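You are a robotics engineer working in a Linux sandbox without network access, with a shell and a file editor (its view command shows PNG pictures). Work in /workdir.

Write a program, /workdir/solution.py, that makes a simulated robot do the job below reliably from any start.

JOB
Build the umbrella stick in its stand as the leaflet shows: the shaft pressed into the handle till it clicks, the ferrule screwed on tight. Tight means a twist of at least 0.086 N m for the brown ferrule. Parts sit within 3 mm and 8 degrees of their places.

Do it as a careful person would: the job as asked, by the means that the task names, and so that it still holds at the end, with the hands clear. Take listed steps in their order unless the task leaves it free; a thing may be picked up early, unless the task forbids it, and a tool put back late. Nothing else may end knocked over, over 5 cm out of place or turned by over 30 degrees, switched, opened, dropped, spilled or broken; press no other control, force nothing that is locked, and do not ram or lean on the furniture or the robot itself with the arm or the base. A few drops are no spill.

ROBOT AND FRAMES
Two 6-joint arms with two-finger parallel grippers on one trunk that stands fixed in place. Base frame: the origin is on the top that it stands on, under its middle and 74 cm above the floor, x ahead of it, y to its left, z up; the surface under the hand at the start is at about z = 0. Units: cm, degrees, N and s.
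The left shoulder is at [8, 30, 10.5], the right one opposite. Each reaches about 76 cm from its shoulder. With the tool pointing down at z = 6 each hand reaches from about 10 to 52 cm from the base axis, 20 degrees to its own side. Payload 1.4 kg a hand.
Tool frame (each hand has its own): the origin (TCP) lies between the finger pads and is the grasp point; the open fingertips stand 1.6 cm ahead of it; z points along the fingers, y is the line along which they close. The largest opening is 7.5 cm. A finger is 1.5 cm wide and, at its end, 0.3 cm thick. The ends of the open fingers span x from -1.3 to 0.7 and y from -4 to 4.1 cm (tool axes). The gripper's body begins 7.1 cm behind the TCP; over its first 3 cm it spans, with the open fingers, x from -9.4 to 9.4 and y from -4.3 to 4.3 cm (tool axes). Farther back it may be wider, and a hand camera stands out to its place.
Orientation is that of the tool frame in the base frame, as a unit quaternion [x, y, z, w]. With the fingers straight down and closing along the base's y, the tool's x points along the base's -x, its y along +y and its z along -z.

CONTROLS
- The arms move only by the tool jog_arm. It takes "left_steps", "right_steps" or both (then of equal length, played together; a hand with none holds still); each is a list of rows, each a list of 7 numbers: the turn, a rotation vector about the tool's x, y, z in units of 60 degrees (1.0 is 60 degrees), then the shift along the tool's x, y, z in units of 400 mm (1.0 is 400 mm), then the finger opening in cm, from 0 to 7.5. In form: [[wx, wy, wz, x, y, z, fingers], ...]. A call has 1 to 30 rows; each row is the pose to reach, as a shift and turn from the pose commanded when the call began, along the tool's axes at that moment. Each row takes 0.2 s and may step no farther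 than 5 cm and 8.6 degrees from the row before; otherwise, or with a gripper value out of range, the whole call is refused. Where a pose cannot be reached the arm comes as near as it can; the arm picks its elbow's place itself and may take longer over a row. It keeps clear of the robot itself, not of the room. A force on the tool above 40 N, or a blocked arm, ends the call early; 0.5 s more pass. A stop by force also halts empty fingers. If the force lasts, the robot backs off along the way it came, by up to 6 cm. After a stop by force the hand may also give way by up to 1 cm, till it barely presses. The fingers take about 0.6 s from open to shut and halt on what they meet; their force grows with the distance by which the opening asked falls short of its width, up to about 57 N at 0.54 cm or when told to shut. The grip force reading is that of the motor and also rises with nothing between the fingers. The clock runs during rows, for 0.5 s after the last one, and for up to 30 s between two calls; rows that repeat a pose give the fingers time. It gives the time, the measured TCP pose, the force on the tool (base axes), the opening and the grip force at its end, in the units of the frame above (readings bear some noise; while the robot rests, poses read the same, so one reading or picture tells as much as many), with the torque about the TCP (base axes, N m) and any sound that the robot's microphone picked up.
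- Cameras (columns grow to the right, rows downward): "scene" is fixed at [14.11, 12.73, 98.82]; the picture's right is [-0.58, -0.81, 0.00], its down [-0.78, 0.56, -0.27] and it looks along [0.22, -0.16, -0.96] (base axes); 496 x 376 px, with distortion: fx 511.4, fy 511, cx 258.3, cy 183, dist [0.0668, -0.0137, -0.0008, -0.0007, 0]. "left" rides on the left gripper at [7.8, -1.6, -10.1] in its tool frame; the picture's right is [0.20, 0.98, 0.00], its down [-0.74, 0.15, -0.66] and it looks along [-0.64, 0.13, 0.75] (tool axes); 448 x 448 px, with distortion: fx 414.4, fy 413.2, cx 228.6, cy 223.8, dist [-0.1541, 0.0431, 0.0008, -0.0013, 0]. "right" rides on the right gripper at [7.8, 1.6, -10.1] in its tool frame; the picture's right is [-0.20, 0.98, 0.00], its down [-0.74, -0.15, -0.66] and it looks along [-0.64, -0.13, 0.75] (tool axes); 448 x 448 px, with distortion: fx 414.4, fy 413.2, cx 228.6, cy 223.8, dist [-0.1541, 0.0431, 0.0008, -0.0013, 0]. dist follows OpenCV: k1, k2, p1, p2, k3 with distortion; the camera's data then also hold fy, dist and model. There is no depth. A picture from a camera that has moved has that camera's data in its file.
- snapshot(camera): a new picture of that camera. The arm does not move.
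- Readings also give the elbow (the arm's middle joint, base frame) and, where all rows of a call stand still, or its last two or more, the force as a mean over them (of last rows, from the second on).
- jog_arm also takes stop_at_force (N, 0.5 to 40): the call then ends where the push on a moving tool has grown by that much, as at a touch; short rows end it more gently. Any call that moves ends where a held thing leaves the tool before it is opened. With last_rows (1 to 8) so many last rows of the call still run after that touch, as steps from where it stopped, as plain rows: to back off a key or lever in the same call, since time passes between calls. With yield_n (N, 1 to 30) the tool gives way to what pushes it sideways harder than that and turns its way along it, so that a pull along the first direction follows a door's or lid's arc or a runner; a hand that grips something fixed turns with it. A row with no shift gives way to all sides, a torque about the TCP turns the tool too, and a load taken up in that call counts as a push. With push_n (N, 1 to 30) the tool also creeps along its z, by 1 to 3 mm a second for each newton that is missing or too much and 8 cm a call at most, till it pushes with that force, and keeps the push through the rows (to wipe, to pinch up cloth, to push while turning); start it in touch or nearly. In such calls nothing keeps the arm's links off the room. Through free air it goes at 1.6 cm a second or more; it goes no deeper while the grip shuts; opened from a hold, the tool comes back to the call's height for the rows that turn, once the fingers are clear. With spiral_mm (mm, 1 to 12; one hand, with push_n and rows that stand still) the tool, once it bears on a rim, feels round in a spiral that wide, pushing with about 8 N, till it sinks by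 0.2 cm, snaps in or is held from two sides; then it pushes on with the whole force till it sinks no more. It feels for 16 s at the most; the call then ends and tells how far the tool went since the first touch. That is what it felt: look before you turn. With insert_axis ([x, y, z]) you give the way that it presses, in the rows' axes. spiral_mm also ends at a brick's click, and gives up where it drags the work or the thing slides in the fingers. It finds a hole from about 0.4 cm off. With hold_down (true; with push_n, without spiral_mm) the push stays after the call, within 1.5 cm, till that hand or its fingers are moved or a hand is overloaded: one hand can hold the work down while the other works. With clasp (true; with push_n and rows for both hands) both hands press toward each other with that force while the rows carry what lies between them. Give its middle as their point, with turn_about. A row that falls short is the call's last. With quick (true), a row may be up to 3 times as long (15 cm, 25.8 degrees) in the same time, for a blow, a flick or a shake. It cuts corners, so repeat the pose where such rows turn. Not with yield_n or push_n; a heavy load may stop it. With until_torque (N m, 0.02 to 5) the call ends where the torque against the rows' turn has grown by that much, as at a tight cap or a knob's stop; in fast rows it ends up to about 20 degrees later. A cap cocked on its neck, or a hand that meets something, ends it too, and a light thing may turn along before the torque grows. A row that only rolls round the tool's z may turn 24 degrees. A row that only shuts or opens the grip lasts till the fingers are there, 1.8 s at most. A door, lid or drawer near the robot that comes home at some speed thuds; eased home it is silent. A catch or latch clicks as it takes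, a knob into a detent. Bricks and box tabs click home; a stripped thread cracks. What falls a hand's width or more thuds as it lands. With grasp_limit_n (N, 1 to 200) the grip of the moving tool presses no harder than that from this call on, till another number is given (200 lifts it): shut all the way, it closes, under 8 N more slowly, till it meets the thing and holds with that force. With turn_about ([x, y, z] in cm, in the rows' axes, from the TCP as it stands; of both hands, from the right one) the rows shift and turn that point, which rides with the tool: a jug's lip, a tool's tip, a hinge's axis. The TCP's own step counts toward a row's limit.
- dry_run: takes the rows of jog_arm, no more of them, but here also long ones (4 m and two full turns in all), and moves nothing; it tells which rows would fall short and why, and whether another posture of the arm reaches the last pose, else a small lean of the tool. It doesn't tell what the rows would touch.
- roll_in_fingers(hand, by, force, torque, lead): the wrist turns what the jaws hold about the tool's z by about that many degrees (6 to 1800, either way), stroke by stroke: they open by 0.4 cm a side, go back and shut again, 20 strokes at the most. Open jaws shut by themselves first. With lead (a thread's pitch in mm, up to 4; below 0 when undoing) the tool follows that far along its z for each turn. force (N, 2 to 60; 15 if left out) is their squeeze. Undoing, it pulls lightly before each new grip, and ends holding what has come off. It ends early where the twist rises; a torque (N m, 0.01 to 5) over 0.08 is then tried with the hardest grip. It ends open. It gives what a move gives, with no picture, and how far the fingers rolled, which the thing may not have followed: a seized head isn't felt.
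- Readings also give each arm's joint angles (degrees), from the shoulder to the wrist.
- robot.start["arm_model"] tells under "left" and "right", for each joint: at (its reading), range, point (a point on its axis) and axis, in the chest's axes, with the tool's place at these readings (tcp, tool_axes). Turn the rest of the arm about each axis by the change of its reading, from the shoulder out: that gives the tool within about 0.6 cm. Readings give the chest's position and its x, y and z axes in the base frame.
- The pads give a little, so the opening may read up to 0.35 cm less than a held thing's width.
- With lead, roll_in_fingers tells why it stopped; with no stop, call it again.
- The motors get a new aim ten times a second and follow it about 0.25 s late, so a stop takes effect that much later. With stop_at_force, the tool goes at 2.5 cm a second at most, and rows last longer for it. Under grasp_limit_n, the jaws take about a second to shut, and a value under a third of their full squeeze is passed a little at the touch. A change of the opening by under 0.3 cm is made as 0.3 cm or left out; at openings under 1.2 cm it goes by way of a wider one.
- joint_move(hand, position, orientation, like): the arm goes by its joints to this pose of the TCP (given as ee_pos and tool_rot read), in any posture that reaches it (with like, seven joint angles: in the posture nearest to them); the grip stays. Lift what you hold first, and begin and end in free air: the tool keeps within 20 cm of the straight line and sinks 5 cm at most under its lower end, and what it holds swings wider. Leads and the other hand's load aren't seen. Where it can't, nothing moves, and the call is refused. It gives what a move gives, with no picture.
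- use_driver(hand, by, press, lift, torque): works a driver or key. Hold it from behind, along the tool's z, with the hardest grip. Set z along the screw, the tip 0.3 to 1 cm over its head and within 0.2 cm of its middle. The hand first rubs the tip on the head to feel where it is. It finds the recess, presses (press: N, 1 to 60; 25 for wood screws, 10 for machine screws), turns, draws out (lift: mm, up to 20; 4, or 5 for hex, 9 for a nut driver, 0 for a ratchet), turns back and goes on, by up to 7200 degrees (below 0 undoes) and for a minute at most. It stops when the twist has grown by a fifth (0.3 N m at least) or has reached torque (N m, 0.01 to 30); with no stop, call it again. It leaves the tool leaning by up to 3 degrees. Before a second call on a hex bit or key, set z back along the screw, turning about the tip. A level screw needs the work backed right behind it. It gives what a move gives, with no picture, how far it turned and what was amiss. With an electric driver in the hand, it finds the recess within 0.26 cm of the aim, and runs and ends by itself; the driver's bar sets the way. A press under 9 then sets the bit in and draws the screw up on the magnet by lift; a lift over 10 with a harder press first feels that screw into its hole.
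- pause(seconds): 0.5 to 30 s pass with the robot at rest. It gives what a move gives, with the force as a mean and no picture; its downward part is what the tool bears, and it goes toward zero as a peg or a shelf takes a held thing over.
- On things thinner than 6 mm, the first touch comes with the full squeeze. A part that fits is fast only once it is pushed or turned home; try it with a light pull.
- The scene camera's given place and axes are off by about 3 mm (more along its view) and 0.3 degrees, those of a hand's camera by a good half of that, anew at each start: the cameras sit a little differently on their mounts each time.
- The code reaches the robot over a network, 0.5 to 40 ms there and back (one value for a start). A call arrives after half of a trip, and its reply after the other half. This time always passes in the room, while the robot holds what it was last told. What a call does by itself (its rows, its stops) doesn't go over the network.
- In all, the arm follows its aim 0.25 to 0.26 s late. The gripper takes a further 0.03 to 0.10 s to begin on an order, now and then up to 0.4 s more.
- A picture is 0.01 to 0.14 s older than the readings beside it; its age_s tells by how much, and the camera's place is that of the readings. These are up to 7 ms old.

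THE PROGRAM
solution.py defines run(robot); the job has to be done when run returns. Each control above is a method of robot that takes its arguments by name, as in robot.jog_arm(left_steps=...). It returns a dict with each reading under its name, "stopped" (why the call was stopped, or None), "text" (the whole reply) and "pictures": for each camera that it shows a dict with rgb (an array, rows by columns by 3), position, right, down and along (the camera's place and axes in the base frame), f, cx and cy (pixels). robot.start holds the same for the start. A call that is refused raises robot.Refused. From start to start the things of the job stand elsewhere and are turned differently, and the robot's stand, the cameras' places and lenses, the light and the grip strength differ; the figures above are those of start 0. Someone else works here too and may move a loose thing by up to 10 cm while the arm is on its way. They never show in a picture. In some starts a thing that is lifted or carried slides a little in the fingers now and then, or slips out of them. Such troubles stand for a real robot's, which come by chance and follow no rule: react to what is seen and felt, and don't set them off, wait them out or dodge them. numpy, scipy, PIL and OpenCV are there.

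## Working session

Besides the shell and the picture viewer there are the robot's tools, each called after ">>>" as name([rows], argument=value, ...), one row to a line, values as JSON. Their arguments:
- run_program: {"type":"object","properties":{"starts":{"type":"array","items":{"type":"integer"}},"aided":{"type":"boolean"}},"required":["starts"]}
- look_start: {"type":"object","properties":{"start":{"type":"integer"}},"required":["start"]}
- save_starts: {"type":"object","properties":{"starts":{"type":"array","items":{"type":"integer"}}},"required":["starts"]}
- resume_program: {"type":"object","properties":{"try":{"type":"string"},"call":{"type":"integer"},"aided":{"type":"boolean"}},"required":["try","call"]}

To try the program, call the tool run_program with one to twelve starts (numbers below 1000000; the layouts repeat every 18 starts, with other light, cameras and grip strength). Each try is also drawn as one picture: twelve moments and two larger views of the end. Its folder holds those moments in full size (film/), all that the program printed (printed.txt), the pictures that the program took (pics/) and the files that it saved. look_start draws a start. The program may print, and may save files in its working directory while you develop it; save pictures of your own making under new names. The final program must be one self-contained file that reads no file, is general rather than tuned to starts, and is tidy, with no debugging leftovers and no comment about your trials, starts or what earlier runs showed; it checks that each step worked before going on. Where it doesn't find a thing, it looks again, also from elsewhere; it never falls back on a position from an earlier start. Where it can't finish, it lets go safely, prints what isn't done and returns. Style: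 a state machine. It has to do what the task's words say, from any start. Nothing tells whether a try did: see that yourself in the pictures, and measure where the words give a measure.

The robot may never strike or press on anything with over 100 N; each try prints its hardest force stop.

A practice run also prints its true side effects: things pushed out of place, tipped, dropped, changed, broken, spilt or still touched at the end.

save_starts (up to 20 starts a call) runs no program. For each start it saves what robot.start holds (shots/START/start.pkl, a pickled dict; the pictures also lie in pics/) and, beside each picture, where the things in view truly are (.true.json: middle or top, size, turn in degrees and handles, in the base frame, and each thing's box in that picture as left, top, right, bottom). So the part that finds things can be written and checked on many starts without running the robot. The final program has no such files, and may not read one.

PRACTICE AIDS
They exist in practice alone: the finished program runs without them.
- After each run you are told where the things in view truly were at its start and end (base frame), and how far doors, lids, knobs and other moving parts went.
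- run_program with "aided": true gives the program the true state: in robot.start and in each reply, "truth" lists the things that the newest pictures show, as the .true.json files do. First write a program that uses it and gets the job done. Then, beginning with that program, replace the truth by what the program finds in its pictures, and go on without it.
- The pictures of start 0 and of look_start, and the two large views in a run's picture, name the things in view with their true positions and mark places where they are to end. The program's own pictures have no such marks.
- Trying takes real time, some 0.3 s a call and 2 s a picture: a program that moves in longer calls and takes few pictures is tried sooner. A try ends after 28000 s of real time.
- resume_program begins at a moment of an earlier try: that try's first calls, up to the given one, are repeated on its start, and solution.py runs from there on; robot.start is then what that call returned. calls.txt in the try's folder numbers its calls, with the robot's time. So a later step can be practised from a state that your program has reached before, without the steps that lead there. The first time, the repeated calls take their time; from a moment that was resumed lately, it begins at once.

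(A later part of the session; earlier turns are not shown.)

```bash
cd /workdir && cat src/i_job.py
```

```text
# ---------------------------------------------------------------------------------- the job

State = enum.Enum("State", "WAKE SURVEY NEXT FIND PICK SET_ASIDE SEAT INSERT PRESS THREAD SCREW CHECK RECOVER FINISH")
MOUNTING = {"handle": State.SEAT, "shaft": State.INSERT}
MOUTHS = {"handle": SOCKET_RIM, "shaft": HANDLE_TOP}
TIGHT = 0.086               # N m that the ferrule needs
TWIST_MARGIN = 0.035        # N m by which the measured twist has to pass that
SEEN = 0.43                 # score from which a part counts as seen on the stand
PATIENCE = 6                # troubles that are put up with for one part


class Job:
    """The state machine. Each state is the method of its name and returns the state that follows."""

    def __init__(self, robot):
        self.rig = Rig(robot)
        self.bench = Bench(self.rig)
        self.planner = Planner(self.rig, self.bench)
        self.todo, self.name = list(PARTS), None
        self.arm, self.direct = self.rig.right, True
        self.target, self.joined = None, False
        self.troubles, self.set_asides, self.doubts = collections.Counter(), collections.Counter(), []
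        self.unseen = set()

    def work(self, state=State.WAKE):
        while state is not None:
            self.rig.log("==", state.name, self.name)  #DBG
            self.rig.tag = f"{state.name} {self.name}"  #DBG
            if hasattr(self.rig, "calls"): _checkpoint(self, state)  #DBG
            if STOP_AFTER and STOP_AFTER == (state.name, self.name): return  #DBG
            try:
                state = getattr(self, state.name.lower())()
            except (Trouble, ArithmeticError, LookupError, ValueError, cv2.error) as trouble:
                self.rig.log("TROUBLE", trouble, "" if isinstance(trouble, Trouble) else __import__("traceback").format_exc())  #DBG
                print(f"{(self.name or 'survey').capitalize()}: {trouble}.")
                self.troubles[self.name] += 1
                state = State.RECOVER if self.troubles[self.name] <= PATIENCE else State.FINISH

    # -- getting to know the table

    def wake(self):
        """Lifts both hands straight up, clear of anything that may stand near them, and finds the stand."""
        for arm in self.rig.arms:
            x, y, z = arm.tool[:3, 3]
            path = [arm.chain.motors(pose([x, y, h], leaning(0, np.interp(h, [13, 16, 25], [0, 14, 40]))), -3)
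                    for h in np.linspace(z + 1, 25, 12)]
            if z < 20 and lean_of(arm.tool) < 10:
                self.rig.follow(arm, [q for q in path if q is not None], 1.5)
                self.rig.regain(arm)
        self.rig.obstacles["shaft"] = [prism(pose([35, 0, 0]), (20, 34), top=18.6)]
        self.bench.overview()
        self.bench.find_fixtures()
        return State.SURVEY

    def survey(self):
        """Calibrates the arms and finds every part."""
        self.bench.calibrate()
        if not self.bench.find_holder():
            raise Trouble("the shaft is not to be seen")
        for name in SEARCH_ORDER:
            self.bench.find(name, self.bench.scenes)
        self.bench.find_clutter()
        return State.NEXT

    def next(self):
        """Chooses the next part; first comes any that lies so that the stick would bar the way to it."""
        if not self.todo:
            return State.FINISH
        self.name, self.direct, self.joined = self.todo[0], True, False
        for name in self.todo[2:] if "shaft" in self.todo else ():
            thing = self.bench.things.get(name)
            if thing and tilt_of(thing) > 20 and not self.set_asides[name] and not self.planner.will_be_free(thing):
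                self.set_asides[name] += 1
                if self.planner.grasp(thing, False):
                    self.name, self.direct = name, False
                    break
        return State.PICK if self.name in self.bench.things else State.FIND

    def find(self):
        """Looks for a part that is not where it was: from above first, then with the hands' cameras."""
        bench, name = self.bench, self.name
        bench.overview()
        bench.follow_boards()
        bench.forget(name)
        if name == "shaft" and bench.find_holder() or bench.find(name, bench.scenes) or bench.sweep(name):
            self.unseen.discard(name)
            bench.find_clutter()
            return State.PICK
        if name not in self.unseen:
            raise Trouble("it is not to be seen")
        self.doubts.append(f"the {name} was let go on the stick but not seen there")
        return self.tick_off()

    # -- taking a part and putting it down

    def glance(self, arm, thing, reach):
        """Corrects a resting part's bearing from one picture. Returns whether it still lies where it was seen."""
        view, screens = self.rig.snapshot(arm), self.bench.screens(thing.name, middle_of(thing))
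        before, camera, tilt = thing.place, view.pose, 1.0 if tilt_of(thing) > 3 else 1e-3
        score = [locate([view], thing, (span, span, span), screens)[0] for span in (reach, 0.25)][-1]
        fit([view], {thing: [1e-3, 1e-3, 1e-3, tilt, tilt, 3], view: [1e-3, 1e-3, 1e-3, 0.4, 0.4, 0.4]}, screens)
        shift = carry(camera @ inverse(view.pose), middle_of(thing)) - carry(before, thing.shape.middle)
        shift -= unit(middle_of(thing) - view.eye) * (shift @ unit(middle_of(thing) - view.eye))
        self.rig.log("glance", _record("glance", [view], [thing]), round(score, 2), shift, turn_of(thing.place[:3, :3] @ before[:3, :3].T), _truth(self.rig, thing.name))  #DBG
        thing.place = moved(thing.place, carry(before, thing.shape.middle) + shift - middle_of(thing))
        return score > 0.25 and norm(shift) < 1.0

    def make_room(self, thing):
        """Turns to the nearest loose neighbour of a part that no hand can get at."""
        near = [(norm(middle_of(other) - middle_of(thing)), name) for name, other in self.bench.things.items()
                if name in self.todo and name not in (thing.name, "shaft", *DISCS) and self.set_asides[name] < 2]
        for distance, name in sorted(near):
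            if distance < 12 and self.planner.grasp(self.bench.things[name], False):
                self.set_asides[name] += 1
                self.name, self.direct = name, False
                return State.PICK
        self.bench.forget(thing.name)
        raise Trouble("no hand can get at it")

    def pick(self):
        """Takes the part: so that it can be mounted if that can be done, or else so as to set it aside."""
        rig, name = self.rig, self.name
        thing, part = self.bench.things[name], PARTS[name]
        grasp, self.joined = self.planner.grasp(thing, self.direct), False
        if grasp is None and self.direct:
            grasp, self.direct = self.planner.grasp(thing, False), False
        if grasp is None:
            return self.make_room(thing)
        arm = self.arm = grasp.arm
        rig.log("grasp", arm.hand, self.direct, "lean %.0f world %.0f az %.0f open %.1f" % (lean_of(grasp.hold), lean_of(thing.place @ grasp.hold), azimuth_of(thing.place @ grasp.hold), grasp.opening), thing.place[:3, 3])  #DBG
        self.bench.park(rig.other(arm))
        arm.grip = OPEN
        rig.travel(arm, arm.chain.motors(moved(thing.place @ grasp.hold, grasp.rise), 0.5))
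        for share, reach in ((0.7, 0.6), (0.35, 0.5)):
            rig.slide(arm, moved(thing.place @ grasp.hold, share * grasp.rise), 0.8)
            if not self.glance(arm, thing, reach):
                raise Trouble("it is no longer where it was")
            arm.grip = grasp.opening
        goal = thing.place @ grasp.hold
        rig.slide(arm, goal, 0.5)
        rig.settle(arm, goal, TIP, (0.12, 0.12, 1.5, 2.0), tries=8)
        if self.bench.lies_flat(thing):
            self.sink(0.45, arm.tool[:3, 3])
        rig.squeeze(arm, part.squeeze)
        rig.log("gripped", arm.opening, STATES[-1][1][arm.hand][4])  #DBG
        if abs(arm.opening - part.width + 0.05) > 0.3:
            raise Trouble("the fingers did not close on it")
        held = arm.load = Thing(name, inverse(arm.tool) @ thing.place, arm)
        axis = held.place[:3, 2]
        held.place = moved(held.place, rotation=swing(axis, axis * [1, 0, 1]), about=carry(held.place, UP * part.grip))
        held.place[1, 3] = 0
        self.bench.forget(name)
        rig.slide(arm, moved(arm.tool, 5.0 * UP), 0.6)
        view = rig.snapshot(arm)  #DBG
        rig.log("lifted", _record("lifted", [view], [held]), arm.opening, round(locate([view], held.at(held.place), (0.4, 0.2, 0.4))[0], 2), _truth(rig, name))  #DBG
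        self.check_hold()
        return MOUNTING.get(name, State.THREAD) if self.direct else State.SET_ASIDE

    def check_hold(self):
        if self.arm.opening < max(PARTS[self.name].width - 0.9, 0.35):
            self.arm.load = None
            raise Trouble("it slipped out of the fingers")

    def let_go(self, spare=1.4):
        """Opens the fingers and draws the hand away: backward from the stand, upward from the table."""
        rig, arm = self.rig, self.arm
        rig.set_grip(arm, min(OPEN, PARTS[self.name].width + spare))
        arm.load, tool = None, arm.tool
        at_stand = norm((tool - self.bench.things["stand"].place)[:2, 3]) < 3.5
        away = -5 * unit(np.cross(tool[:3, 1], UP)) + 0.5 * UP if at_stand else 4.5 * UP - 2 * tool[:3, 2]
        if rig.straight(arm, moved(tool, away)) is not None:
            rig.slide(arm, moved(tool, away), 0.8)

    def put_down(self):
        """Sets the held part on a free spot of the table, and returns that spot."""
        rig, arm = self.rig, self.arm
        place = self.planner.resting_place(arm)
        goal = release_pose(arm.load, place)
        rig.log("resting place", place[:3, 3], place[:3, 2], lean_of(goal))  #DBG
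        self.bench.park(rig.other(arm))
        self.bench.mind_clutter(place[:3, 3])
        rig.travel(arm, arm.chain.motors(moved(goal, 6 * UP), 0.5))
        self.check_hold()
        rig.slide(arm, moved(goal, 0.8 * UP), 0.6)
        rig.slide(arm, moved(goal, -0.2 * UP), 0.3, learn=False)
        self.let_go()
        self.bench.note(self.name, Thing(self.name, place))
        return middle_of(self.bench.things[self.name])

    def set_aside(self):
        """Puts the part where it is easier to take, and looks at how it has come to rest."""
        bench, name = self.bench, self.name
        self.set_asides[name] += 1
        if self.set_asides[name] > PATIENCE:
            return State.FINISH
        point = self.put_down()
        bench.views, bench.tried = [], []
        score, thing = bench.verify(name, point, True)
        if score < 0.35:
            raise Trouble("it did not stay where it was put")
        bench.note(name, thing)
        return State.NEXT

    # -- bringing a part to the stand

    def mounted(self):
        """The things that are in the stand, each where it belongs."""
        stand = self.bench.things["stand"].place
        return [Thing(name, stand @ pose(UP * part.seat)) for name, part in PARTS.items() if name not in self.todo]

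    def built(self):
        """What the next part goes into or onto, as one thing with the stand's frame."""
        stand, names = self.bench.things["stand"], [thing.name for thing in self.mounted()]
        names = [name for name in names[1:] if name != "spring"] or names
        lofts = [loft + UP * PARTS[name].seat for name in names for loft in SHAPES[name].lofts]
        return Thing("stand", stand.place, shape=Shape(*(lofts or stand.shape.lofts)))

    def foot(self):
        return (self.arm.tool @ self.arm.load.place)[:3, 3]

    def height(self):
        """How high the held part's foot is in the stand."""
        return carry(inverse(self.target.place), self.foot())[2]

    def mate(self, level, offset=(0, 0, 0)):
        """The tool pose that has the held part in line with the target, its foot at a level."""
        held, target = self.arm.load, self.target.place
        now = (self.arm.tool @ held.place)[:3, :3]
        rotation = swing(now[:, 2], target[:3, 2]) @ now
        if self.name == "handle":
            rotation = spin(2, wrap(heading(target[:3, 0]) - heading(rotation[:, 0]), 90)) @ rotation
        return pose(carry(target, UP * level) + offset, rotation) @ inverse(held.place)

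    def bring(self, level):
        """Carries the part over the stand, and sets the other hand's camera to watch it meet its target at a level."""
        rig, arm, helper = self.rig, self.arm, self.rig.other(self.arm)
        self.target, hold = self.built(), inverse(arm.load.place)
        self.bench.mind_clutter(self.target.place[:3, 3])
        stances = (self.planner.stance(arm, self.name, hold, caution) for caution in (1.0, 0.4))
        stance = next((stance for stance in stances if stance is not None), None)
        if stance is None:
            self.direct = False
            raise Trouble("it sits in the fingers so that it cannot be brought to the stand")
        rig.travel(arm, arm.chain.motors(moved(stance, UP * (level + 2.2)) @ hold, 0.5))
        working = arm.chain.motors(moved(stance, UP * level) @ hold, 0.5)
        bearing, point = azimuth_of(stance @ hold) - 90 * arm.chain.side, stance[:3, 3] + UP * (level + 0.5)
        helper.grip = OPEN
        rig.travel(helper, self.bench.vantage(helper, point, bearing, 50 if level > 10 else 38, 20, working)[1])
        self.check_hold()
        self.measure(0.8)
        rig.slide(arm, self.mate(level + 0.6), 0.5)

    def measure(self, reach=0.3):
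        """Finds the held part and its target in both hands' pictures."""
        rig, held, target = self.rig, self.arm.load, self.target
        self.check_hold()
        views = [rig.snapshot(self.arm), rig.snapshot(rig.other(self.arm))]
        before = held.place, target.place  #DBG
        target.shape.middle = UP * self.height()
        support = track(views, held, target, reach)
        rig.log("measure", _record("measure", views, [held, target]), support.pop("options"), "held", held.place[:3, 3] - before[0][:3, 3], turn_of(held.place[:3, :3] @ before[0][:3, :3].T)[1].round(1), "target", carry(target.place, UP * self.height()) - carry(before[1], UP * self.height()), (target.place[:2, 2] * 57.3).round(1), np.array([v[0] for v in support.values()]).round(1),  #DBG
                "rel", carry(inverse(target.place), self.foot()), "tilt %.1f" % angle_between((self.arm.tool @ held.place)[:3, 2], target.place[:3, 2]), _truth(rig, held.name))  #DBG

    def course(self, point):
        """How a point of the hand moves for each cm that it rises by the shoulder alone."""
        way = self.arm.chain.twists(self.arm.links, point)[:3, 1]
        return way / way[2]

    def line_up(self, level, gap, play, offset):
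        """Brings the foot to a gap over a level, so that sinking by the shoulder alone takes it into its target."""
        arm = self.arm
        within = np.array([play, 0.6 * gap, 1.3, 1.5 if self.name == "handle" else 10])
        for attempt in range(5):
            self.measure(0.6 if attempt == 0 else 0.3)
            course, foot = self.course(self.foot()), arm.load.place[:3, 3]
            goal = self.mate(level, offset + gap * course)
            if self.rig.settle(arm, goal, foot, within * (1.3 + 0.15 * attempt), course, 0) <= 1:
                return
            self.rig.settle(arm, goal, foot, within, course, 8)

    def sink(self, depth, point):
        """Lowers a point of the hand by the shoulder alone, which moves it straighter than all joints together do."""
        arm = self.arm
        q = arm.q  #DBG
        aims, slope = np.tile(arm.q + arm.rest, (6, 1)), arm.chain.twists(arm.links, point)[2, 1]
        aims[:, 1] = arm.q[1] + arm.lag[1, 1] - depth / slope * np.array([0.3, 0.55, 0.8, 1, 1, 1])
        self.rig.send(arm, aims)
        self.rig.log("sank", round(depth, 2), "dq", arm.q - q, arm.force)  #DBG

    def enter(self, level, play, tries=6):
        """Gets the part's foot past an edge at a level; when it catches, lifts it and aims anew, a little beside."""
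        for attempt in range(tries):
            offset = 0.5 * play * min(attempt, 4) * spin(2, 137 * attempt)[:, 0]
            self.line_up(level, 0.45 if self.name in ("shaft", "spring") else 0.33, play, offset)
            upright = self.target.place
            self.sink(self.height() - level + 0.85, self.foot())
            self.measure(0.8)
            height, beside = self.height(), norm(carry(inverse(self.target.place), self.foot())[:2])
            self.target.place = upright
            self.rig.log("enter", attempt, "depth %.2f beside %.2f" % (level - height, beside))  #DBG
            if height < level - 0.35 and beside < 0.33:
                self.joined = True
                return True
            self.rig.slide(self.arm, self.mate(level + 0.55), 0.3, learn=False)
        return False

    def lower(self, level):
        """Leads the part down along its target step by step; where it binds, tries again a little beside."""
        rig, binds = self.rig, 0
        while self.height() > level + 0.35 and binds < 4:
            start, upright = self.height(), self.target.place
            goal = max(level, start - (1.2 if binds else 1.8))
            rig.slide(self.arm, self.mate(goal), 0.4, learn=False)
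            rig.log("lowered", "%.2f for %.2f" % (self.height(), goal), carry(inverse(upright), self.foot())[:2])  #DBG
            if self.height() > goal + min(0.6, 0.6 * (start - goal)):
                binds += 1
                self.measure(0.8)
                self.joined = self.height() < MOUTHS.get(self.name, SHAFT_TIP) - 0.6
                self.target.place = upright
                if not self.joined:
                    raise Trouble("it catches at the very start")
                relieved = self.mate(self.height() + 0.3, 0.12 * spin(2, 137 * binds)[:, 0])
                rig.slide(self.arm, relieved, 0.3, learn=False)
                rig.settle(self.arm, relieved, self.arm.load.place[:3, 3], (0.1, 0.2, 1.3, 3.0), tries=5)

    # -- mounting

    def seat(self):
        """Sets the handle into the stand's socket."""
        self.bring(SOCKET_RIM)
        if not self.enter(SOCKET_RIM, 0.08):
            raise Trouble("it does not go into the socket")
        self.lower(PARTS["handle"].seat - 0.1)
        self.let_go()
        return State.CHECK

    def insert(self):
        """Stands the shaft in the handle's hole."""
        self.bring(HANDLE_TOP)
        if not self.enter(HANDLE_TOP, 0.05):
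            raise Trouble("it does not go into the handle")
        self.lower(PARTS["shaft"].seat + 0.1)
        self.rig.set_grip(self.arm, 3.0)
        self.arm.load = None
        return State.PRESS

    def press(self):
        """Takes the shaft higher up with the hand nearly upright, and presses it straight down till it clicks."""
        rig, arm, base = self.rig, self.arm, self.target.place[:3, 3]
        azimuth = heading(base - arm.chain.base)
        tools = [pose(base + UP * z - leaning(azimuth, lean) @ (0, 0, 0.3), leaning(azimuth, lean))
                 for z, lean in ((12.3, 55), (14.8, 40), (14.8, 28), (14.0, 15))]
        for tool in tools[:-1]:
            rig.slide(arm, tool, 1.0)
        rig.heard = ""
        for strongest in (24, 30, 36):
            rig.slide(arm, tools[-1], 1.0)
            rig.settle(arm, tools[-1], within=(0.12, 0.3, 1.0, 3.0), tries=5)
            rig.squeeze(arm, 200)
            if arm.opening < 0.4:
                raise Trouble("it does not stand in the handle")
            q, top = arm.q, arm.tool[2, 3]
            per_newton = -deg(arm.chain.twists(arm.links, base + 5 * UP)[2]) / 100 / STIFFNESS
            for force in np.linspace(6, strongest, 6):
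                aim = q + arm.rest + per_newton * force
                rig.send(arm, [(arm.aim + aim) / 2, aim, aim])
                rig.log("press", force, (top - arm.tool[2, 3]).round(2), arm.force)  #DBG
                if rig.clicked() or arm.tool[2, 3] < top - 1.0:
                    break
            rig.send(arm, np.linspace(arm.aim, arm.q + arm.rest, 5)[1:])
            rig.set_grip(arm, 3.0)
            if rig.clicked():
                break
        else:
            self.doubts.append("the shaft gave no click")
        for tool in tools[-2:0:-1]:
            rig.slide(arm, tool, 1.0)
        self.let_go(2.2)
        return State.CHECK

    def thread(self):
        """Puts a part over the shaft's tip and leads it down as far as the hand can follow."""
        part = PARTS[self.name]
        self.bring(SHAFT_TIP)
        if not self.enter(SHAFT_TIP, 0.05 if part.seat > SHAFT_STEP else 0.07):
            raise Trouble("it does not go over the tip")
        if self.name == "ferrule":
            self.rig.set_grip(self.arm, 3.8)
            self.arm.load = None
            return State.SCREW
        if part.seat < SHAFT_STEP:
            self.lower(SHAFT_STEP + 0.6)
        if part.seat > SHAFT_STEP or self.enter(SHAFT_STEP, 0.04, 4):
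            room = 7.1 / max(np.cos(rad(lean_of(self.arm.tool))), 0.1)
            self.lower(max(part.seat + 0.8, SHAFT_TIP - room - part.grip, 10.0))
        self.let_go()
        return State.CHECK

    def swing_round(self, azimuth, speed, sink=0.0):
        """Swings the hand about the stick's axis, to an azimuth that counts from the line to its shoulder."""
        arm, centre = self.arm, carry(self.target.place, UP * (PARTS["ferrule"].seat + 0.1 - sink))
        radial = heading(centre - arm.chain.base)
        now = wrap(azimuth_of(arm.tool) - radial)
        path = [arm.chain.motors(pose(centre) @ hold_on("ferrule", radial + a, 40), 0)
                for a in np.linspace(now, azimuth, int(abs(azimuth - now) / 5) + 2)[1:]]
        if any(q is None for q in path):
            raise Trouble("the hand cannot swing round the stick")
        self.rig.follow(arm, path, speed, learn=False)
        return arm.torque[2] + np.cross(arm.tool[:3, 3] - centre, arm.force)[2] / 100

    def stroke(self, squeeze, stops=(10, -10, -30, -45)):
        """Turns the ferrule on by a quarter, unless it slips in the fingers. Returns the mean torque at some stops."""
        self.swing_round(45, 4.0)
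        self.rig.squeeze(self.arm, squeeze)
        if self.arm.opening < 1.0:
            raise Trouble("it is not on the tip")
        torques = [self.swing_round(azimuth, 3.0, 0.35) for azimuth in stops]
        self.rig.snapshot(self.arm) if len(stops) > 1 else None  #DBG
        self.rig.log("stroke", squeeze, np.array(torques), np.mean(torques).round(3), STATES[-1][1][self.arm.hand][4], _truth(self.rig, "ferrule"), _truth(self.rig, "shaft"))  #DBG
        self.rig.set_grip(self.arm, 3.8)
        return np.mean(torques)

    def screw(self):
        """Screws the ferrule on. The fingers are the torque limiter, and the twist is what they bear beyond free running."""
        rig, arm = self.rig, self.arm
        self.bench.park(rig.other(arm))
        rig.slide(arm, pose(carry(self.target.place, UP * (PARTS["ferrule"].seat + 0.4))) @ hold_on("ferrule", azimuth_of(arm.tool), 40))
        for _ in range(9):
            self.stroke(8, [-45])
        free = np.mean([self.stroke(8) for _ in range(4)])
        squeeze, twists = 36, [0.0]
        while min(twists[-2:]) < TIGHT + TWIST_MARGIN and len(twists) < 24:
            twists.append(self.stroke(squeeze) - free)
            if 0.05 < min(twists[-2:]) and twists[-1] < TIGHT + TWIST_MARGIN:
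                squeeze = min(squeeze + 6, 66)
        print(f"Ferrule: twist {np.mean(twists[-2:]):.2f} N m.")
        rig.log("twists", np.array(twists))  #DBG
        if np.mean(twists[-2:]) < TIGHT:
            self.doubts.append("the ferrule did not come tight")
        self.swing_round(-8, 4.0)
        rig.squeeze(arm, 12)
        self.swing_round(4, 0.8, 0.4)
        rig.snapshot(arm), rig.log("turned back", _truth(rig, "ferrule"), _truth(rig, "shaft"))  #DBG
        self.let_go()
        return State.CHECK

    # -- checking and recovering

    def seen_on_stand(self, views, level):
        """How clearly the best of some pictures shows the part on the stand's axis, its foot at a level."""
        scores = [0.0]
        for view in views:
            stick = self.built()
            thing = Thing(self.name, stick.place @ pose(UP * level))
            stick.shape.middle = UP * level + thing.shape.middle
            locate([view], stick, (0.8, 0.8, 0.3), [thing], edge_chart)
            edges, colour = (locate([view], thing.at(stick.place @ pose(UP * level)), (0.25,) * 3, [stick], charting)[0]
                             for charting in (edge_chart, colour_chart))
            scores.append(edges * colour ** 0.25)
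        self.rig.log("on stand", round(level, 2), np.array(scores[1:]), _record("check", views, [thing, stick]), _truth(self.rig, self.name), _truth(self.rig, "handle"))  #DBG
        return max(scores)

    def check(self):
        """Looks whether the part has reached its seat; one that hangs higher up is taken off and put on again."""
        bench, name, seat = self.bench, self.name, PARTS[self.name].seat
        stand = bench.things["stand"].place
        views, bench.views, bench.tried = [self.rig.snapshot(arm) for arm in self.rig.arms], [], []
        self.joined = False
        for _ in range(3):
            if self.seen_on_stand(views, seat) > SEEN:
                return self.tick_off()
            if bench.look(carry(stand, UP * seat + SHAPES[name].middle), 24, 35):
                views = bench.views[-1:]
        low, high = {"handle": (1.4, SOCKET_RIM), "shaft": (4.4, HANDLE_TOP)}.get(name, (max(seat + 0.6, SHAFT_STEP), SHAFT_TIP))
        score, level = max((self.seen_on_stand(bench.views, level), level) for level in np.arange(low, high + 0.3, 0.5))
        if score < SEEN:
            self.unseen.add(name)
            raise Trouble("it is not to be seen on the stand")
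        bench.note(name, Thing(name, stand @ pose(UP * level)))
        self.troubles[name] += 1
        return State.PICK if self.troubles[name] <= PATIENCE else State.FINISH

    def tick_off(self):
        self.todo.remove(self.name)
        self.rig.obstacles["stick"] = [p for thing in self.mounted() for p in footprint(thing)]
        return State.NEXT

    def recover(self):
        """Gets the hand free after a trouble, and chooses how to go on."""
        arm = self.arm
        if self.name is None:
            return State.WAKE
        if arm.load is not None:
            self.check_hold()
        self.bench.park(self.rig.other(arm))
        if arm.load is None or self.joined:
            self.let_go()
            return State.CHECK if self.joined else State.FIND
        if self.rig.straight(arm, moved(arm.tool, 2 * UP)) is not None:
            self.rig.slide(arm, moved(arm.tool, 2 * UP), 0.5)
        again = self.direct and (self.troubles[self.name] % 2 or self.name in ("shaft", *DISCS))
        return MOUNTING.get(self.name, State.THREAD) if again else State.SET_ASIDE

    def finish(self):
        """Lets go of whatever is held, takes the hands away, and says what is not done."""
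        steps = [self.let_go if self.joined else self.put_down] * (self.arm.load is not None)
        steps += [functools.partial(self.rig.set_grip, self.arm, OPEN)] * (self.arm.grip < 1)
        for step in steps + [functools.partial(self.bench.park, arm) for arm in self.rig.arms]:
            try:
                step()
            except (Trouble, ArithmeticError, LookupError, ValueError) as trouble:
                print(f"Clearing the hands: {trouble}.")
        undone = [f"the {name} is not on the stick" for name in self.todo] + self.doubts
        print(f"Not done: {'; '.join(undone)}." if undone else "The umbrella stick is built.")


def run(robot):
    # DBG-BEGIN
    try:
        if RESUME:
            job, state = _resume(robot, RESUME)
            return job.work(state)
        return Job(robot).work()
    finally:
        _dump(robot)
    # DBG-END
    Job(robot).work()
```

```bash
cd /workdir && cat src/f_find.py
```

```text
# -------------------------------------------------------------------------------- finding things

# A shade is (log red/green, log green/blue, log brightness); a colour is a list of ranges of shades.
TABLE = np.array([0.29, 0.33, 4.62])
GREY = [((-0.08, -0.06, 4.3), (0.15, 0.19, 6.0))]
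BLACK = [((-0.1, -0.1, 2.0), (0.18, 0.19, 4.5)), ((0.1, 0.05, 2.0), (0.35, 0.34, 3.7))]
PINE = [((0.1, 0.36, 4.5), (0.25, 0.62, 6.0))]
COLOURS = {"stand": [((-0.08, -0.06, 4.5), (0.12, 0.14, 6.0))], "board": PINE, "holder": PINE,
           "handle": [((-0.8, -0.8, 3.0), (-0.15, -0.18, 5.4))], "shaft": [((-0.1, -0.1, 2.0), (0.4, 0.6, 6.0))],
           "cup": [((0.12, 0.75, 3.3), (0.42, 2.5, 5.4))], "spring": GREY, "runner": BLACK, "sleeve": GREY, "notch": BLACK,
           "washer": [((-0.8, 0.15, 3.2), (-0.12, 0.7, 5.2))], "rosette": [((0.7, -0.1, 3.3), (1.6, 0.4, 5.3))],
           "table": [((0.22, 0.2, 3.6), (0.42, 0.44, 4.85))], "cap": GREY, "ferrule": [((0.45, 0.38, 3.0), (0.75, 0.85, 4.7))],
           "fingers": [((-0.1, -0.1, 2.0), (0.35, 0.34, 4.7))]}
CONTRASTS = {"stand": (-3.5, -3.5, 0.5), "board": (-7.0, 7.0, 2.3)}      # from the table's shade to a plate's
SURE = 0.6
VIEW_DOUBT = np.repeat([0.06, 0.1], 3)
WORK_AREA = np.array([[4.0, -38.0], [60.0, 42.0]])


@functools.lru_cache(6)
def shades(view):
    logs = np.log(cv2.GaussianBlur(view.rgb.astype(np.float32), (0, 0), 1.0 if view.arm else 0.4) + 8)
    return np.dstack([logs[..., 0] - logs[..., 1], logs[..., 1] - logs[..., 2], logs.mean(2)])


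def table_tint(views):
    """A camera's colour cast, from the wood of the table."""
    grid = np.mgrid[8:48, -22:25, 0:1].reshape(3, -1).T
    wood = np.vstack([sample(shades(view), view.project(grid[in_sight(view, grid)])) for view in views])
    wood = wood[wood[:, 0] > np.percentile(wood[:, 0], 40)]
    return np.clip(np.median(wood, 0) - TABLE, [-0.12, -0.12, -0.3], [0.12, 0.12, 0.3])


@functools.lru_cache(8)
def layers(view, name):
    """A picture's shades, and as a fourth layer how well each pixel has a thing's colour, from 0 to 1."""
    image = shades(view) - view.tint.astype(np.float32)
    beyond = [np.sum((np.maximum(np.maximum(low - image, image - high), 0) / np.float32([0.06, 0.07, 0.25])) ** 2, 2)
              for low, high in np.float32(COLOURS[name])]
    return np.dstack([image, 1 / (1 + np.min(beyond, 0)) ** 2])


def looks(view, thing):
    """The layers by which a thing is known; a spring in the fingers goes by its ribs."""
    if thing.name == "spring" and thing.holder:
        return ribbing(view, thing)[..., None] * np.float32([0.25, 0, 0, 1])
    return layers(view, thing.name)


def all_round(edges, normals):
    """The mean of some edges' strengths (..., n), lessened where one side of the outline has none."""
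    sides = np.maximum(normals @ circle(1, 0, 6)[:, :2].T - 0.3, 0)
    return np.sqrt(edges.mean(-1) * np.exp(np.log((edges @ sides + 0.4) / (sides.sum(0) + 1)).mean(-1)))


def colour_chart(view, thing, reach, screens):
    """How well a thing's outline and colour fit a picture at shifts of up to `reach` pixels, and the chart's step."""
    place, step = thing.seen_at(view), np.clip(reach / 14, 0.6, 2.2)
    eye = carry(inverse(place), view.eye)
    size = thing.shape.radius * view.focal[0] / norm(eye - thing.shape.middle)
    points, pixels, normals, rim = contour(view, thing, screens, np.clip(size / 7, 1.0, 8.0))
    skin = carry(place, thing.shape.skin(eye, 30))
    skin = view.project(skin[in_sight(view, skin, screens)])
    if rim.sum() < 8 or len(skin) < 4:
        return None
    gap = 2.2 if view.arm else 1.3
    beside = carry(inverse(place) @ view.pose, 300 * view.rays(pixels + gap * normals))
    outer = np.flatnonzero(rim & ~blocked(eye, beside, thing.shape.quads))
    outer = outer[::len(outer) // 120 + 1]
    if len(outer) < 8:
        return None
    image, line = looks(view, thing), np.arange(-int(reach / step) - 1, int(reach / step) + 2) * step
    shifts = np.stack(np.meshgrid(line, line), -1)[:, :, None]
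    inner, out = (sample(image, shifts + (pixels + way * gap * normals)[outer]) for way in (-1, 1))
    contrast = np.sum(((inner - out)[..., :3] / np.float32((0.1, 0.12, 0.3))) ** 2, -1)
    edges = contrast / (contrast + 1) * (0.25 + 0.75 * inner[..., 3])
    if thing.name != "shaft":
        edges *= 1 - 0.4 * out[..., 3]
    filling = np.sqrt(sample(image, shifts + skin)[..., 3].mean(-1))
    return all_round(edges, normals[outer]) * filling * (1 - np.exp(-len(outer) / 8)), step


@functools.lru_cache(4)
def edge_layers(view):
    """How clearly an edge runs through each pixel, for each of twelve directions across it."""
    dx, dy, grain = gradients(view)
    xx, xy, yy = (np.einsum("ijk,ijk->ij", a, b) for a, b in ((dx, dx), (dx, dy), (dy, dy)))
    ways = np.float32(circle(1, 0, 24)[:12, :2])
    across, found = [np.sqrt(abs(c * c * xx + 2 * c * s * xy + s * s * yy)) for c, s in ways], []
    for k, way in enumerate(np.round(1.2 * ways).astype(int)):
        clean = np.maximum(across[k] - 0.8 * across[k - 6] - np.float32(grain), 0)
        clean *= across[k] >= np.maximum(np.roll(across[k], way, (1, 0)), np.roll(across[k], -way, (1, 0)))
        found.append(cv2.GaussianBlur(cv2.dilate(clean / (clean + np.float32(4 * grain)), None), (0, 0), 0.7))
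    return np.array(found)


def edge_chart(view, thing, reach, screens):
    """How well a thing's edges lie on a picture's at shifts of up to `reach` pixels, and the chart's step."""
    _, pixels, normals, _ = contour(view, thing, screens, 4.0)
    if len(pixels) < 10:
        return None
    edges, size = edge_layers(view), (2 * int(reach) + 3,) * 2
    ways = np.round(deg(np.arctan2(normals[:, 1], normals[:, 0])) / 15).astype(int) % 12
    patches = [cv2.getRectSubPix(edges[way], size, tuple(pixel)) for way, pixel in zip(ways, pixels)]
    return all_round(np.dstack(patches), normals), 1.0


def locate(views, thing, reach, screens=(), charting=colour_chart):
    """Shifts a thing, by up to `reach` along each axis, to where the pictures show it best.

    Returns its score there, from 0 to 1, and the views that had it in sight.
    """
    pitch, most = (0.04, 22) if charting is edge_chart else (0.06, 14 if min(reach) else 24)
    counts = [0 if r == 0 else int(np.clip(r / pitch, 3, most)) for r in reach]
    grid = np.stack(np.meshgrid(*[np.linspace(-1, 1, 2 * n + 1) for n in counts]), -1).reshape(-1, 3)
    scores, used = np.zeros(len(grid)), []
    for view in views:
        middle = carry(thing.seen_at(view), thing.shape.middle)
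        if (middle - view.eye) @ view.pose[:3, 2] < 5:
            continue
        shifts = view.project(middle + grid * reach @ thing.frame(view)[:3, :3].T) - view.project(middle)
        chart, step = charting(view, thing, abs(shifts).max(), screens) or (None, None)
        if chart is not None:
            scores += sample(chart.astype(np.float32), shifts / step + len(chart) // 2)
            used.append(view)
    if not used:
        return 0.0, used
    best = np.argmax(scores * (1 - 0.06 * np.sum((grid * np.sign(reach)) ** 2, 1)))
    thing.place = moved(thing.place, grid[best] * reach)
    return scores[best] / len(used), used


def align(view, hand):
    """Shifts a watching camera so that it shows the fingers of the other hand where they are."""
    tool, opening = view.tools[hand], view.openings.pop(hand)
    fingers = Thing("fingers", tool, shape=Shape(*finger_lofts(opening, 0.0, FINGER[2:])))
    if locate([view], fingers, (0.9, 0.9, 0.9))[0] > 0.25:
        locate([view], fingers, (0.16, 0.16, 0.16), charting=edge_chart)
        view.correct(np.r_[(tool - fingers.place)[:3, 3], 0, 0, 0])
    view.openings[hand] = opening


def track(views, held, target, reach):
    """Finds a held part and its target in the pictures of the holding hand and of a watching one.

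    The part may have slid or turned in the fingers. Returns how well the edges of both were found.
    """
    align(views[1], held.holder.hand)
    locate(views, target, (reach, reach, 0.3), [held], edge_chart)
    charting, options = colour_chart if held.name == "spring" else edge_chart, []
    slides, step = [(1.1, 0, 0.06), (1.0, 0, 0.3), (0.92, 0, 1.0)], np.clip(30 / held.shape.height, 2.5, 7.5)
    for weight, tilt, span in slides + [(0.88, count * step, 1.0) for count in (-1, 1, -2, 2, -3, 3)]:
        if tilt and (held.name == "spring" or max(option[0] for option in options) > SURE + 0.05):
            break
        option = held.at(moved(held.place, rotation=spin(1, tilt), about=np.zeros(3)))
        score = locate(views, option, (span, min(span, 0.12), span), [target], charting)[0]
        if span > 0.3:
            score = locate(views, option, (0.3, 0.12, 0.3), [target], charting)[0]
        options.append((weight * score, tilt, option.place))
    _, tilt, held.place = max(options, key=lambda option: option[0])
    turning = 3.0 if tilt else 0.3 if held.name == "spring" else 1.0
    support = fit(views, {held: [0.12, 0.05, 0.12, 0.5, turning, 1.0], target: [0.15, 0.15, 0.1, 0.4, 0.4, 1.0],
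                          views[1]: 2 * VIEW_DOUBT}, spreads=(2.0, 1.4, 1.0, 0.8))
    support["options"] = np.array([o[0] for o in options])  #DBG
    return support


def is_tall(name):
    return SHAPES[name].height > 1.5 * SHAPES[name].radius


def tilt_of(thing):
    return angle_between(thing.place[:3, 2], UP)


def middle_of(thing):
    return carry(thing.place, thing.shape.middle)


def postures(name):
    """Turns in which a part may be met, each with how likely it is."""
    tall, turns = is_tall(name), [(spin(2, yaw), 1.0) for yaw in (range(0, 90, 22) if name == "handle" else [0])]
    return turns + [(spin(2, yaw) @ spin(1, 90 if tall else 48), 0.9) for yaw in range(0, 360, 20 if tall else 30)]


def resting(name, view, pixel, rotation, support):
    """A thing with its middle at a pixel and its lowest point on whatever supports it there."""
    shape, level = SHAPES[name], 0.6
    rise = -((shape.points - shape.middle) @ rotation[2]).min()
    for _ in range(2):
        level = support(name, view.on_level([pixel], level + rise)[0])
    return Thing(name, pose(view.on_level([pixel], level + rise)[0] - rotation @ shape.middle, rotation))


def blobs(view, name, allowed, count):
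    """Pixels in the middle of patches that have a thing's colour and size, the clearest first."""
    shape, ((x0, y0), (x1, y1)) = SHAPES[name], WORK_AREA
    grid = np.mgrid[x0:x1:0.2, y0:y1:0.2, 0:1].transpose(1, 2, 3, 0)[:, :, 0] + UP * (0.5 + shape.height / 2)
    pixels = view.project(grid)
    chart, size = sample(layers(view, name), pixels)[..., 3] * view.inside(pixels), 3 * shape.radius
    core = cv2.GaussianBlur(chart, (0, 0), size)
    around = [np.roll(core, step, (0, 1)) for step in np.round(circle(3.2 * size, 0, 8)[:, :2]).astype(int)]
    strength = core - (np.sort(around, 0)[-2] if size < 8 else 0)
    peaks = np.argwhere((strength == cv2.dilate(strength, np.ones((int(size) * 4 + 1,) * 2))) & (strength > 0.01))
    peaks = peaks[allowed(grid[tuple(peaks.T)]) & view.inside(pixels[tuple(peaks.T)])] if len(peaks) else peaks
    return [pixels[i, j] for i, j in sorted(peaks, key=lambda peak: -strength[tuple(peak)])[:count]]


def spill(view, thing):
    """The share of a brightly coloured thing's surroundings that has its colour as well."""
    if thing.name not in ("handle", "cup", "washer", "rosette"):
        return 0.0
    pixels, ways = view.project(carry(thing.place, thing.shape.points)), circle(1, 0, 24)[:, :2]
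    centre, gap = pixels.mean(0), 0.5 * view.focal[0] / norm(middle_of(thing) - view.eye) + 1
    return sample(layers(view, thing.name), centre + ways * (((pixels - centre) @ ways.T).max(0) + gap)[:, None])[:, 3].mean()


def hunt(view, name, allowed, support, count):
    """The places in a picture that look most like a thing, best first, with their scores."""
    found, reach = [], 0.5 + 0.25 * SHAPES[name].radius
    for pixel in blobs(view, name, allowed, count):
        options = [(resting(name, view, pixel, rotation, support), weight) for rotation, weight in postures(name)]
        options = [(weight * locate([view], thing, (reach, reach, 0))[0], thing) for thing, weight in options]
        score, thing = max(options, key=lambda option: option[0])
        found.append((score * (1 - spill(view, thing)) ** 2, thing))
    return sorted(found, key=lambda option: -option[0])


def find_plate(views, name, allowed):
    """How clearly a plain rectangular plate stands out from the table on all four sides, and the plate where it does so best."""
    pitch, middle, gap = 0.25, np.array([30.0, 0.0, 0.7]), 3
    line = np.arange(-170, 171) * pitch
    cells = np.stack(np.meshgrid(line, line, 0.0), -1)[:, :, 0]
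    size, coarse, charts = cells.shape[:2], cells[::4, ::4].reshape(-1, 3) + middle, []

    def spread_out(flags):
        return cv2.resize(np.float32(flags).reshape(cells[::4, ::4].shape[:2]), size)

    for view in views:
        shade, seen = sample(shades(view), view.project(cells + middle)), spread_out(in_sight(view, coarse))
        gaudy = np.any(abs(shade - (0.2, 0.35, 0))[..., :2] > (0.4, 0.55), -1)
        charts.append(np.float32(np.dstack([shade @ CONTRASTS[name], seen, gaudy * seen])))
    free, options = spread_out(allowed(coarse)), []
    halves = np.round(SHAPES[name].points[:, :2].max(0) / pitch).astype(int)
    for yaw in range(0, 180, 3):
        matrix = cv2.getRotationMatrix2D((size[0] // 2,) * 2, yaw, 1.0)
        score, *images = (cv2.warpAffine(chart, matrix, size) for chart in (free, *charts))
        inside = cv2.blur(sum(images), (2 * halves).tolist())
        score *= (1 - inside[..., 2] / (inside[..., 1] + 0.01)) ** 6
        for axis, way in itertools.product((0, 1), (1, -1)):
            sums = 0
            for image in images:
                inner, outer = (np.roll(image, -way * (halves[axis] + step), 1 - axis) for step in (-gap, gap))
                seen = inner[..., 1] * outer[..., 1]
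                sums += np.dstack([np.clip(inner[..., 0] - outer[..., 0] - 0.3, 0, 1) * seen, seen])
            sums = cv2.blur(sums / np.maximum(sums[..., 1:], 1), np.where([axis, 1 - axis], 2 * halves - 1, 1).tolist())
            score *= (sums[..., 0] + 0.015) / (sums[..., 1] + 0.06)
        cell = np.unravel_index(score.argmax(), score.shape)
        options.append((score[cell] ** 0.25, Thing(name, pose((spin(2, yaw) @ cells[cell] + middle) * [1, 1, 0], spin(2, yaw)))))
    return max(options, key=lambda option: option[0])


def roughness(view, thing):
    """How much fine pattern a picture shows on the wall of a tube."""
    place, shape = thing.seen_at(view), thing.shape
    eye = carry(inverse(place), view.eye)
    wall = np.vstack([circle(shape.radius, z) for z in np.linspace(0.2, 0.7, 8) * shape.height])
    wall = wall[unit(wall[:, :2]) @ unit(eye[:2]) > 0.6]
    grey = np.log(view.rgb.astype(np.float32).mean(2) + 30)
    detail = cv2.GaussianBlur(grey, (0, 0), 0.7) - cv2.GaussianBlur(grey, (0, 0), 1.6)
    return np.median(abs(sample(detail, view.project(carry(place, wall)))))


def examine(views, name, point, support, screens=()):
    """The pose in which a part that rests near a point best explains some pictures, and its score."""
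    shape, options, results = SHAPES[name], [], []
    for rotation, weight in postures(name):
        if weight < 1 and max(option[0] for option in options) > SURE + 0.1:
            break
        rise = -((shape.points - shape.middle) @ rotation[2]).min()
        thing = Thing(name, pose([*point[:2], support(name, point) + rise + 0.1] - rotation @ shape.middle, rotation))
        options.append((weight * locate(views, thing, (1.4, 1.4, 0.35), screens)[0], weight, thing))
    cameras = {view: VIEW_DOUBT for view in views}
    for _, weight, thing in sorted(options, key=lambda option: -option[0])[:4]:
        tilt = 1e-3 if weight == 1 and is_tall(name) or name == "notch" else 12
        found = fit(views, {thing: [0.3, 0.3, 0.15, tilt, tilt, 12], **cameras}, screens, keep=False)
        if tilt > 1 and tilt_of(thing) < (20 if is_tall(name) else 6):
            thing.place = moved(thing.place, rotation=swing(thing.place[:3, 2], UP), about=middle_of(thing))
        scores = [locate([view], thing.at(thing.place), (0.15, 0.15, 0.15), screens) for view in views]
        score = np.mean([score for score, used in scores if used] or 0)
        results.append((np.sqrt(weight) * score * (0.3 + np.mean([share for share, _ in found.values()])), score, thing))
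    _, score, thing = max(results, key=lambda result: result[0])
    if name in ("spring", "sleeve"):
        ribbed = np.clip(np.mean([roughness(view, thing) for view in views]) / 0.012 - 0.9, 0, 1)
        score *= 0.4 + 0.6 * (ribbed if name == "spring" else 1 - ribbed)
    return score * (1 - np.mean([spill(view, thing) for view in views])) ** 3, thing
```

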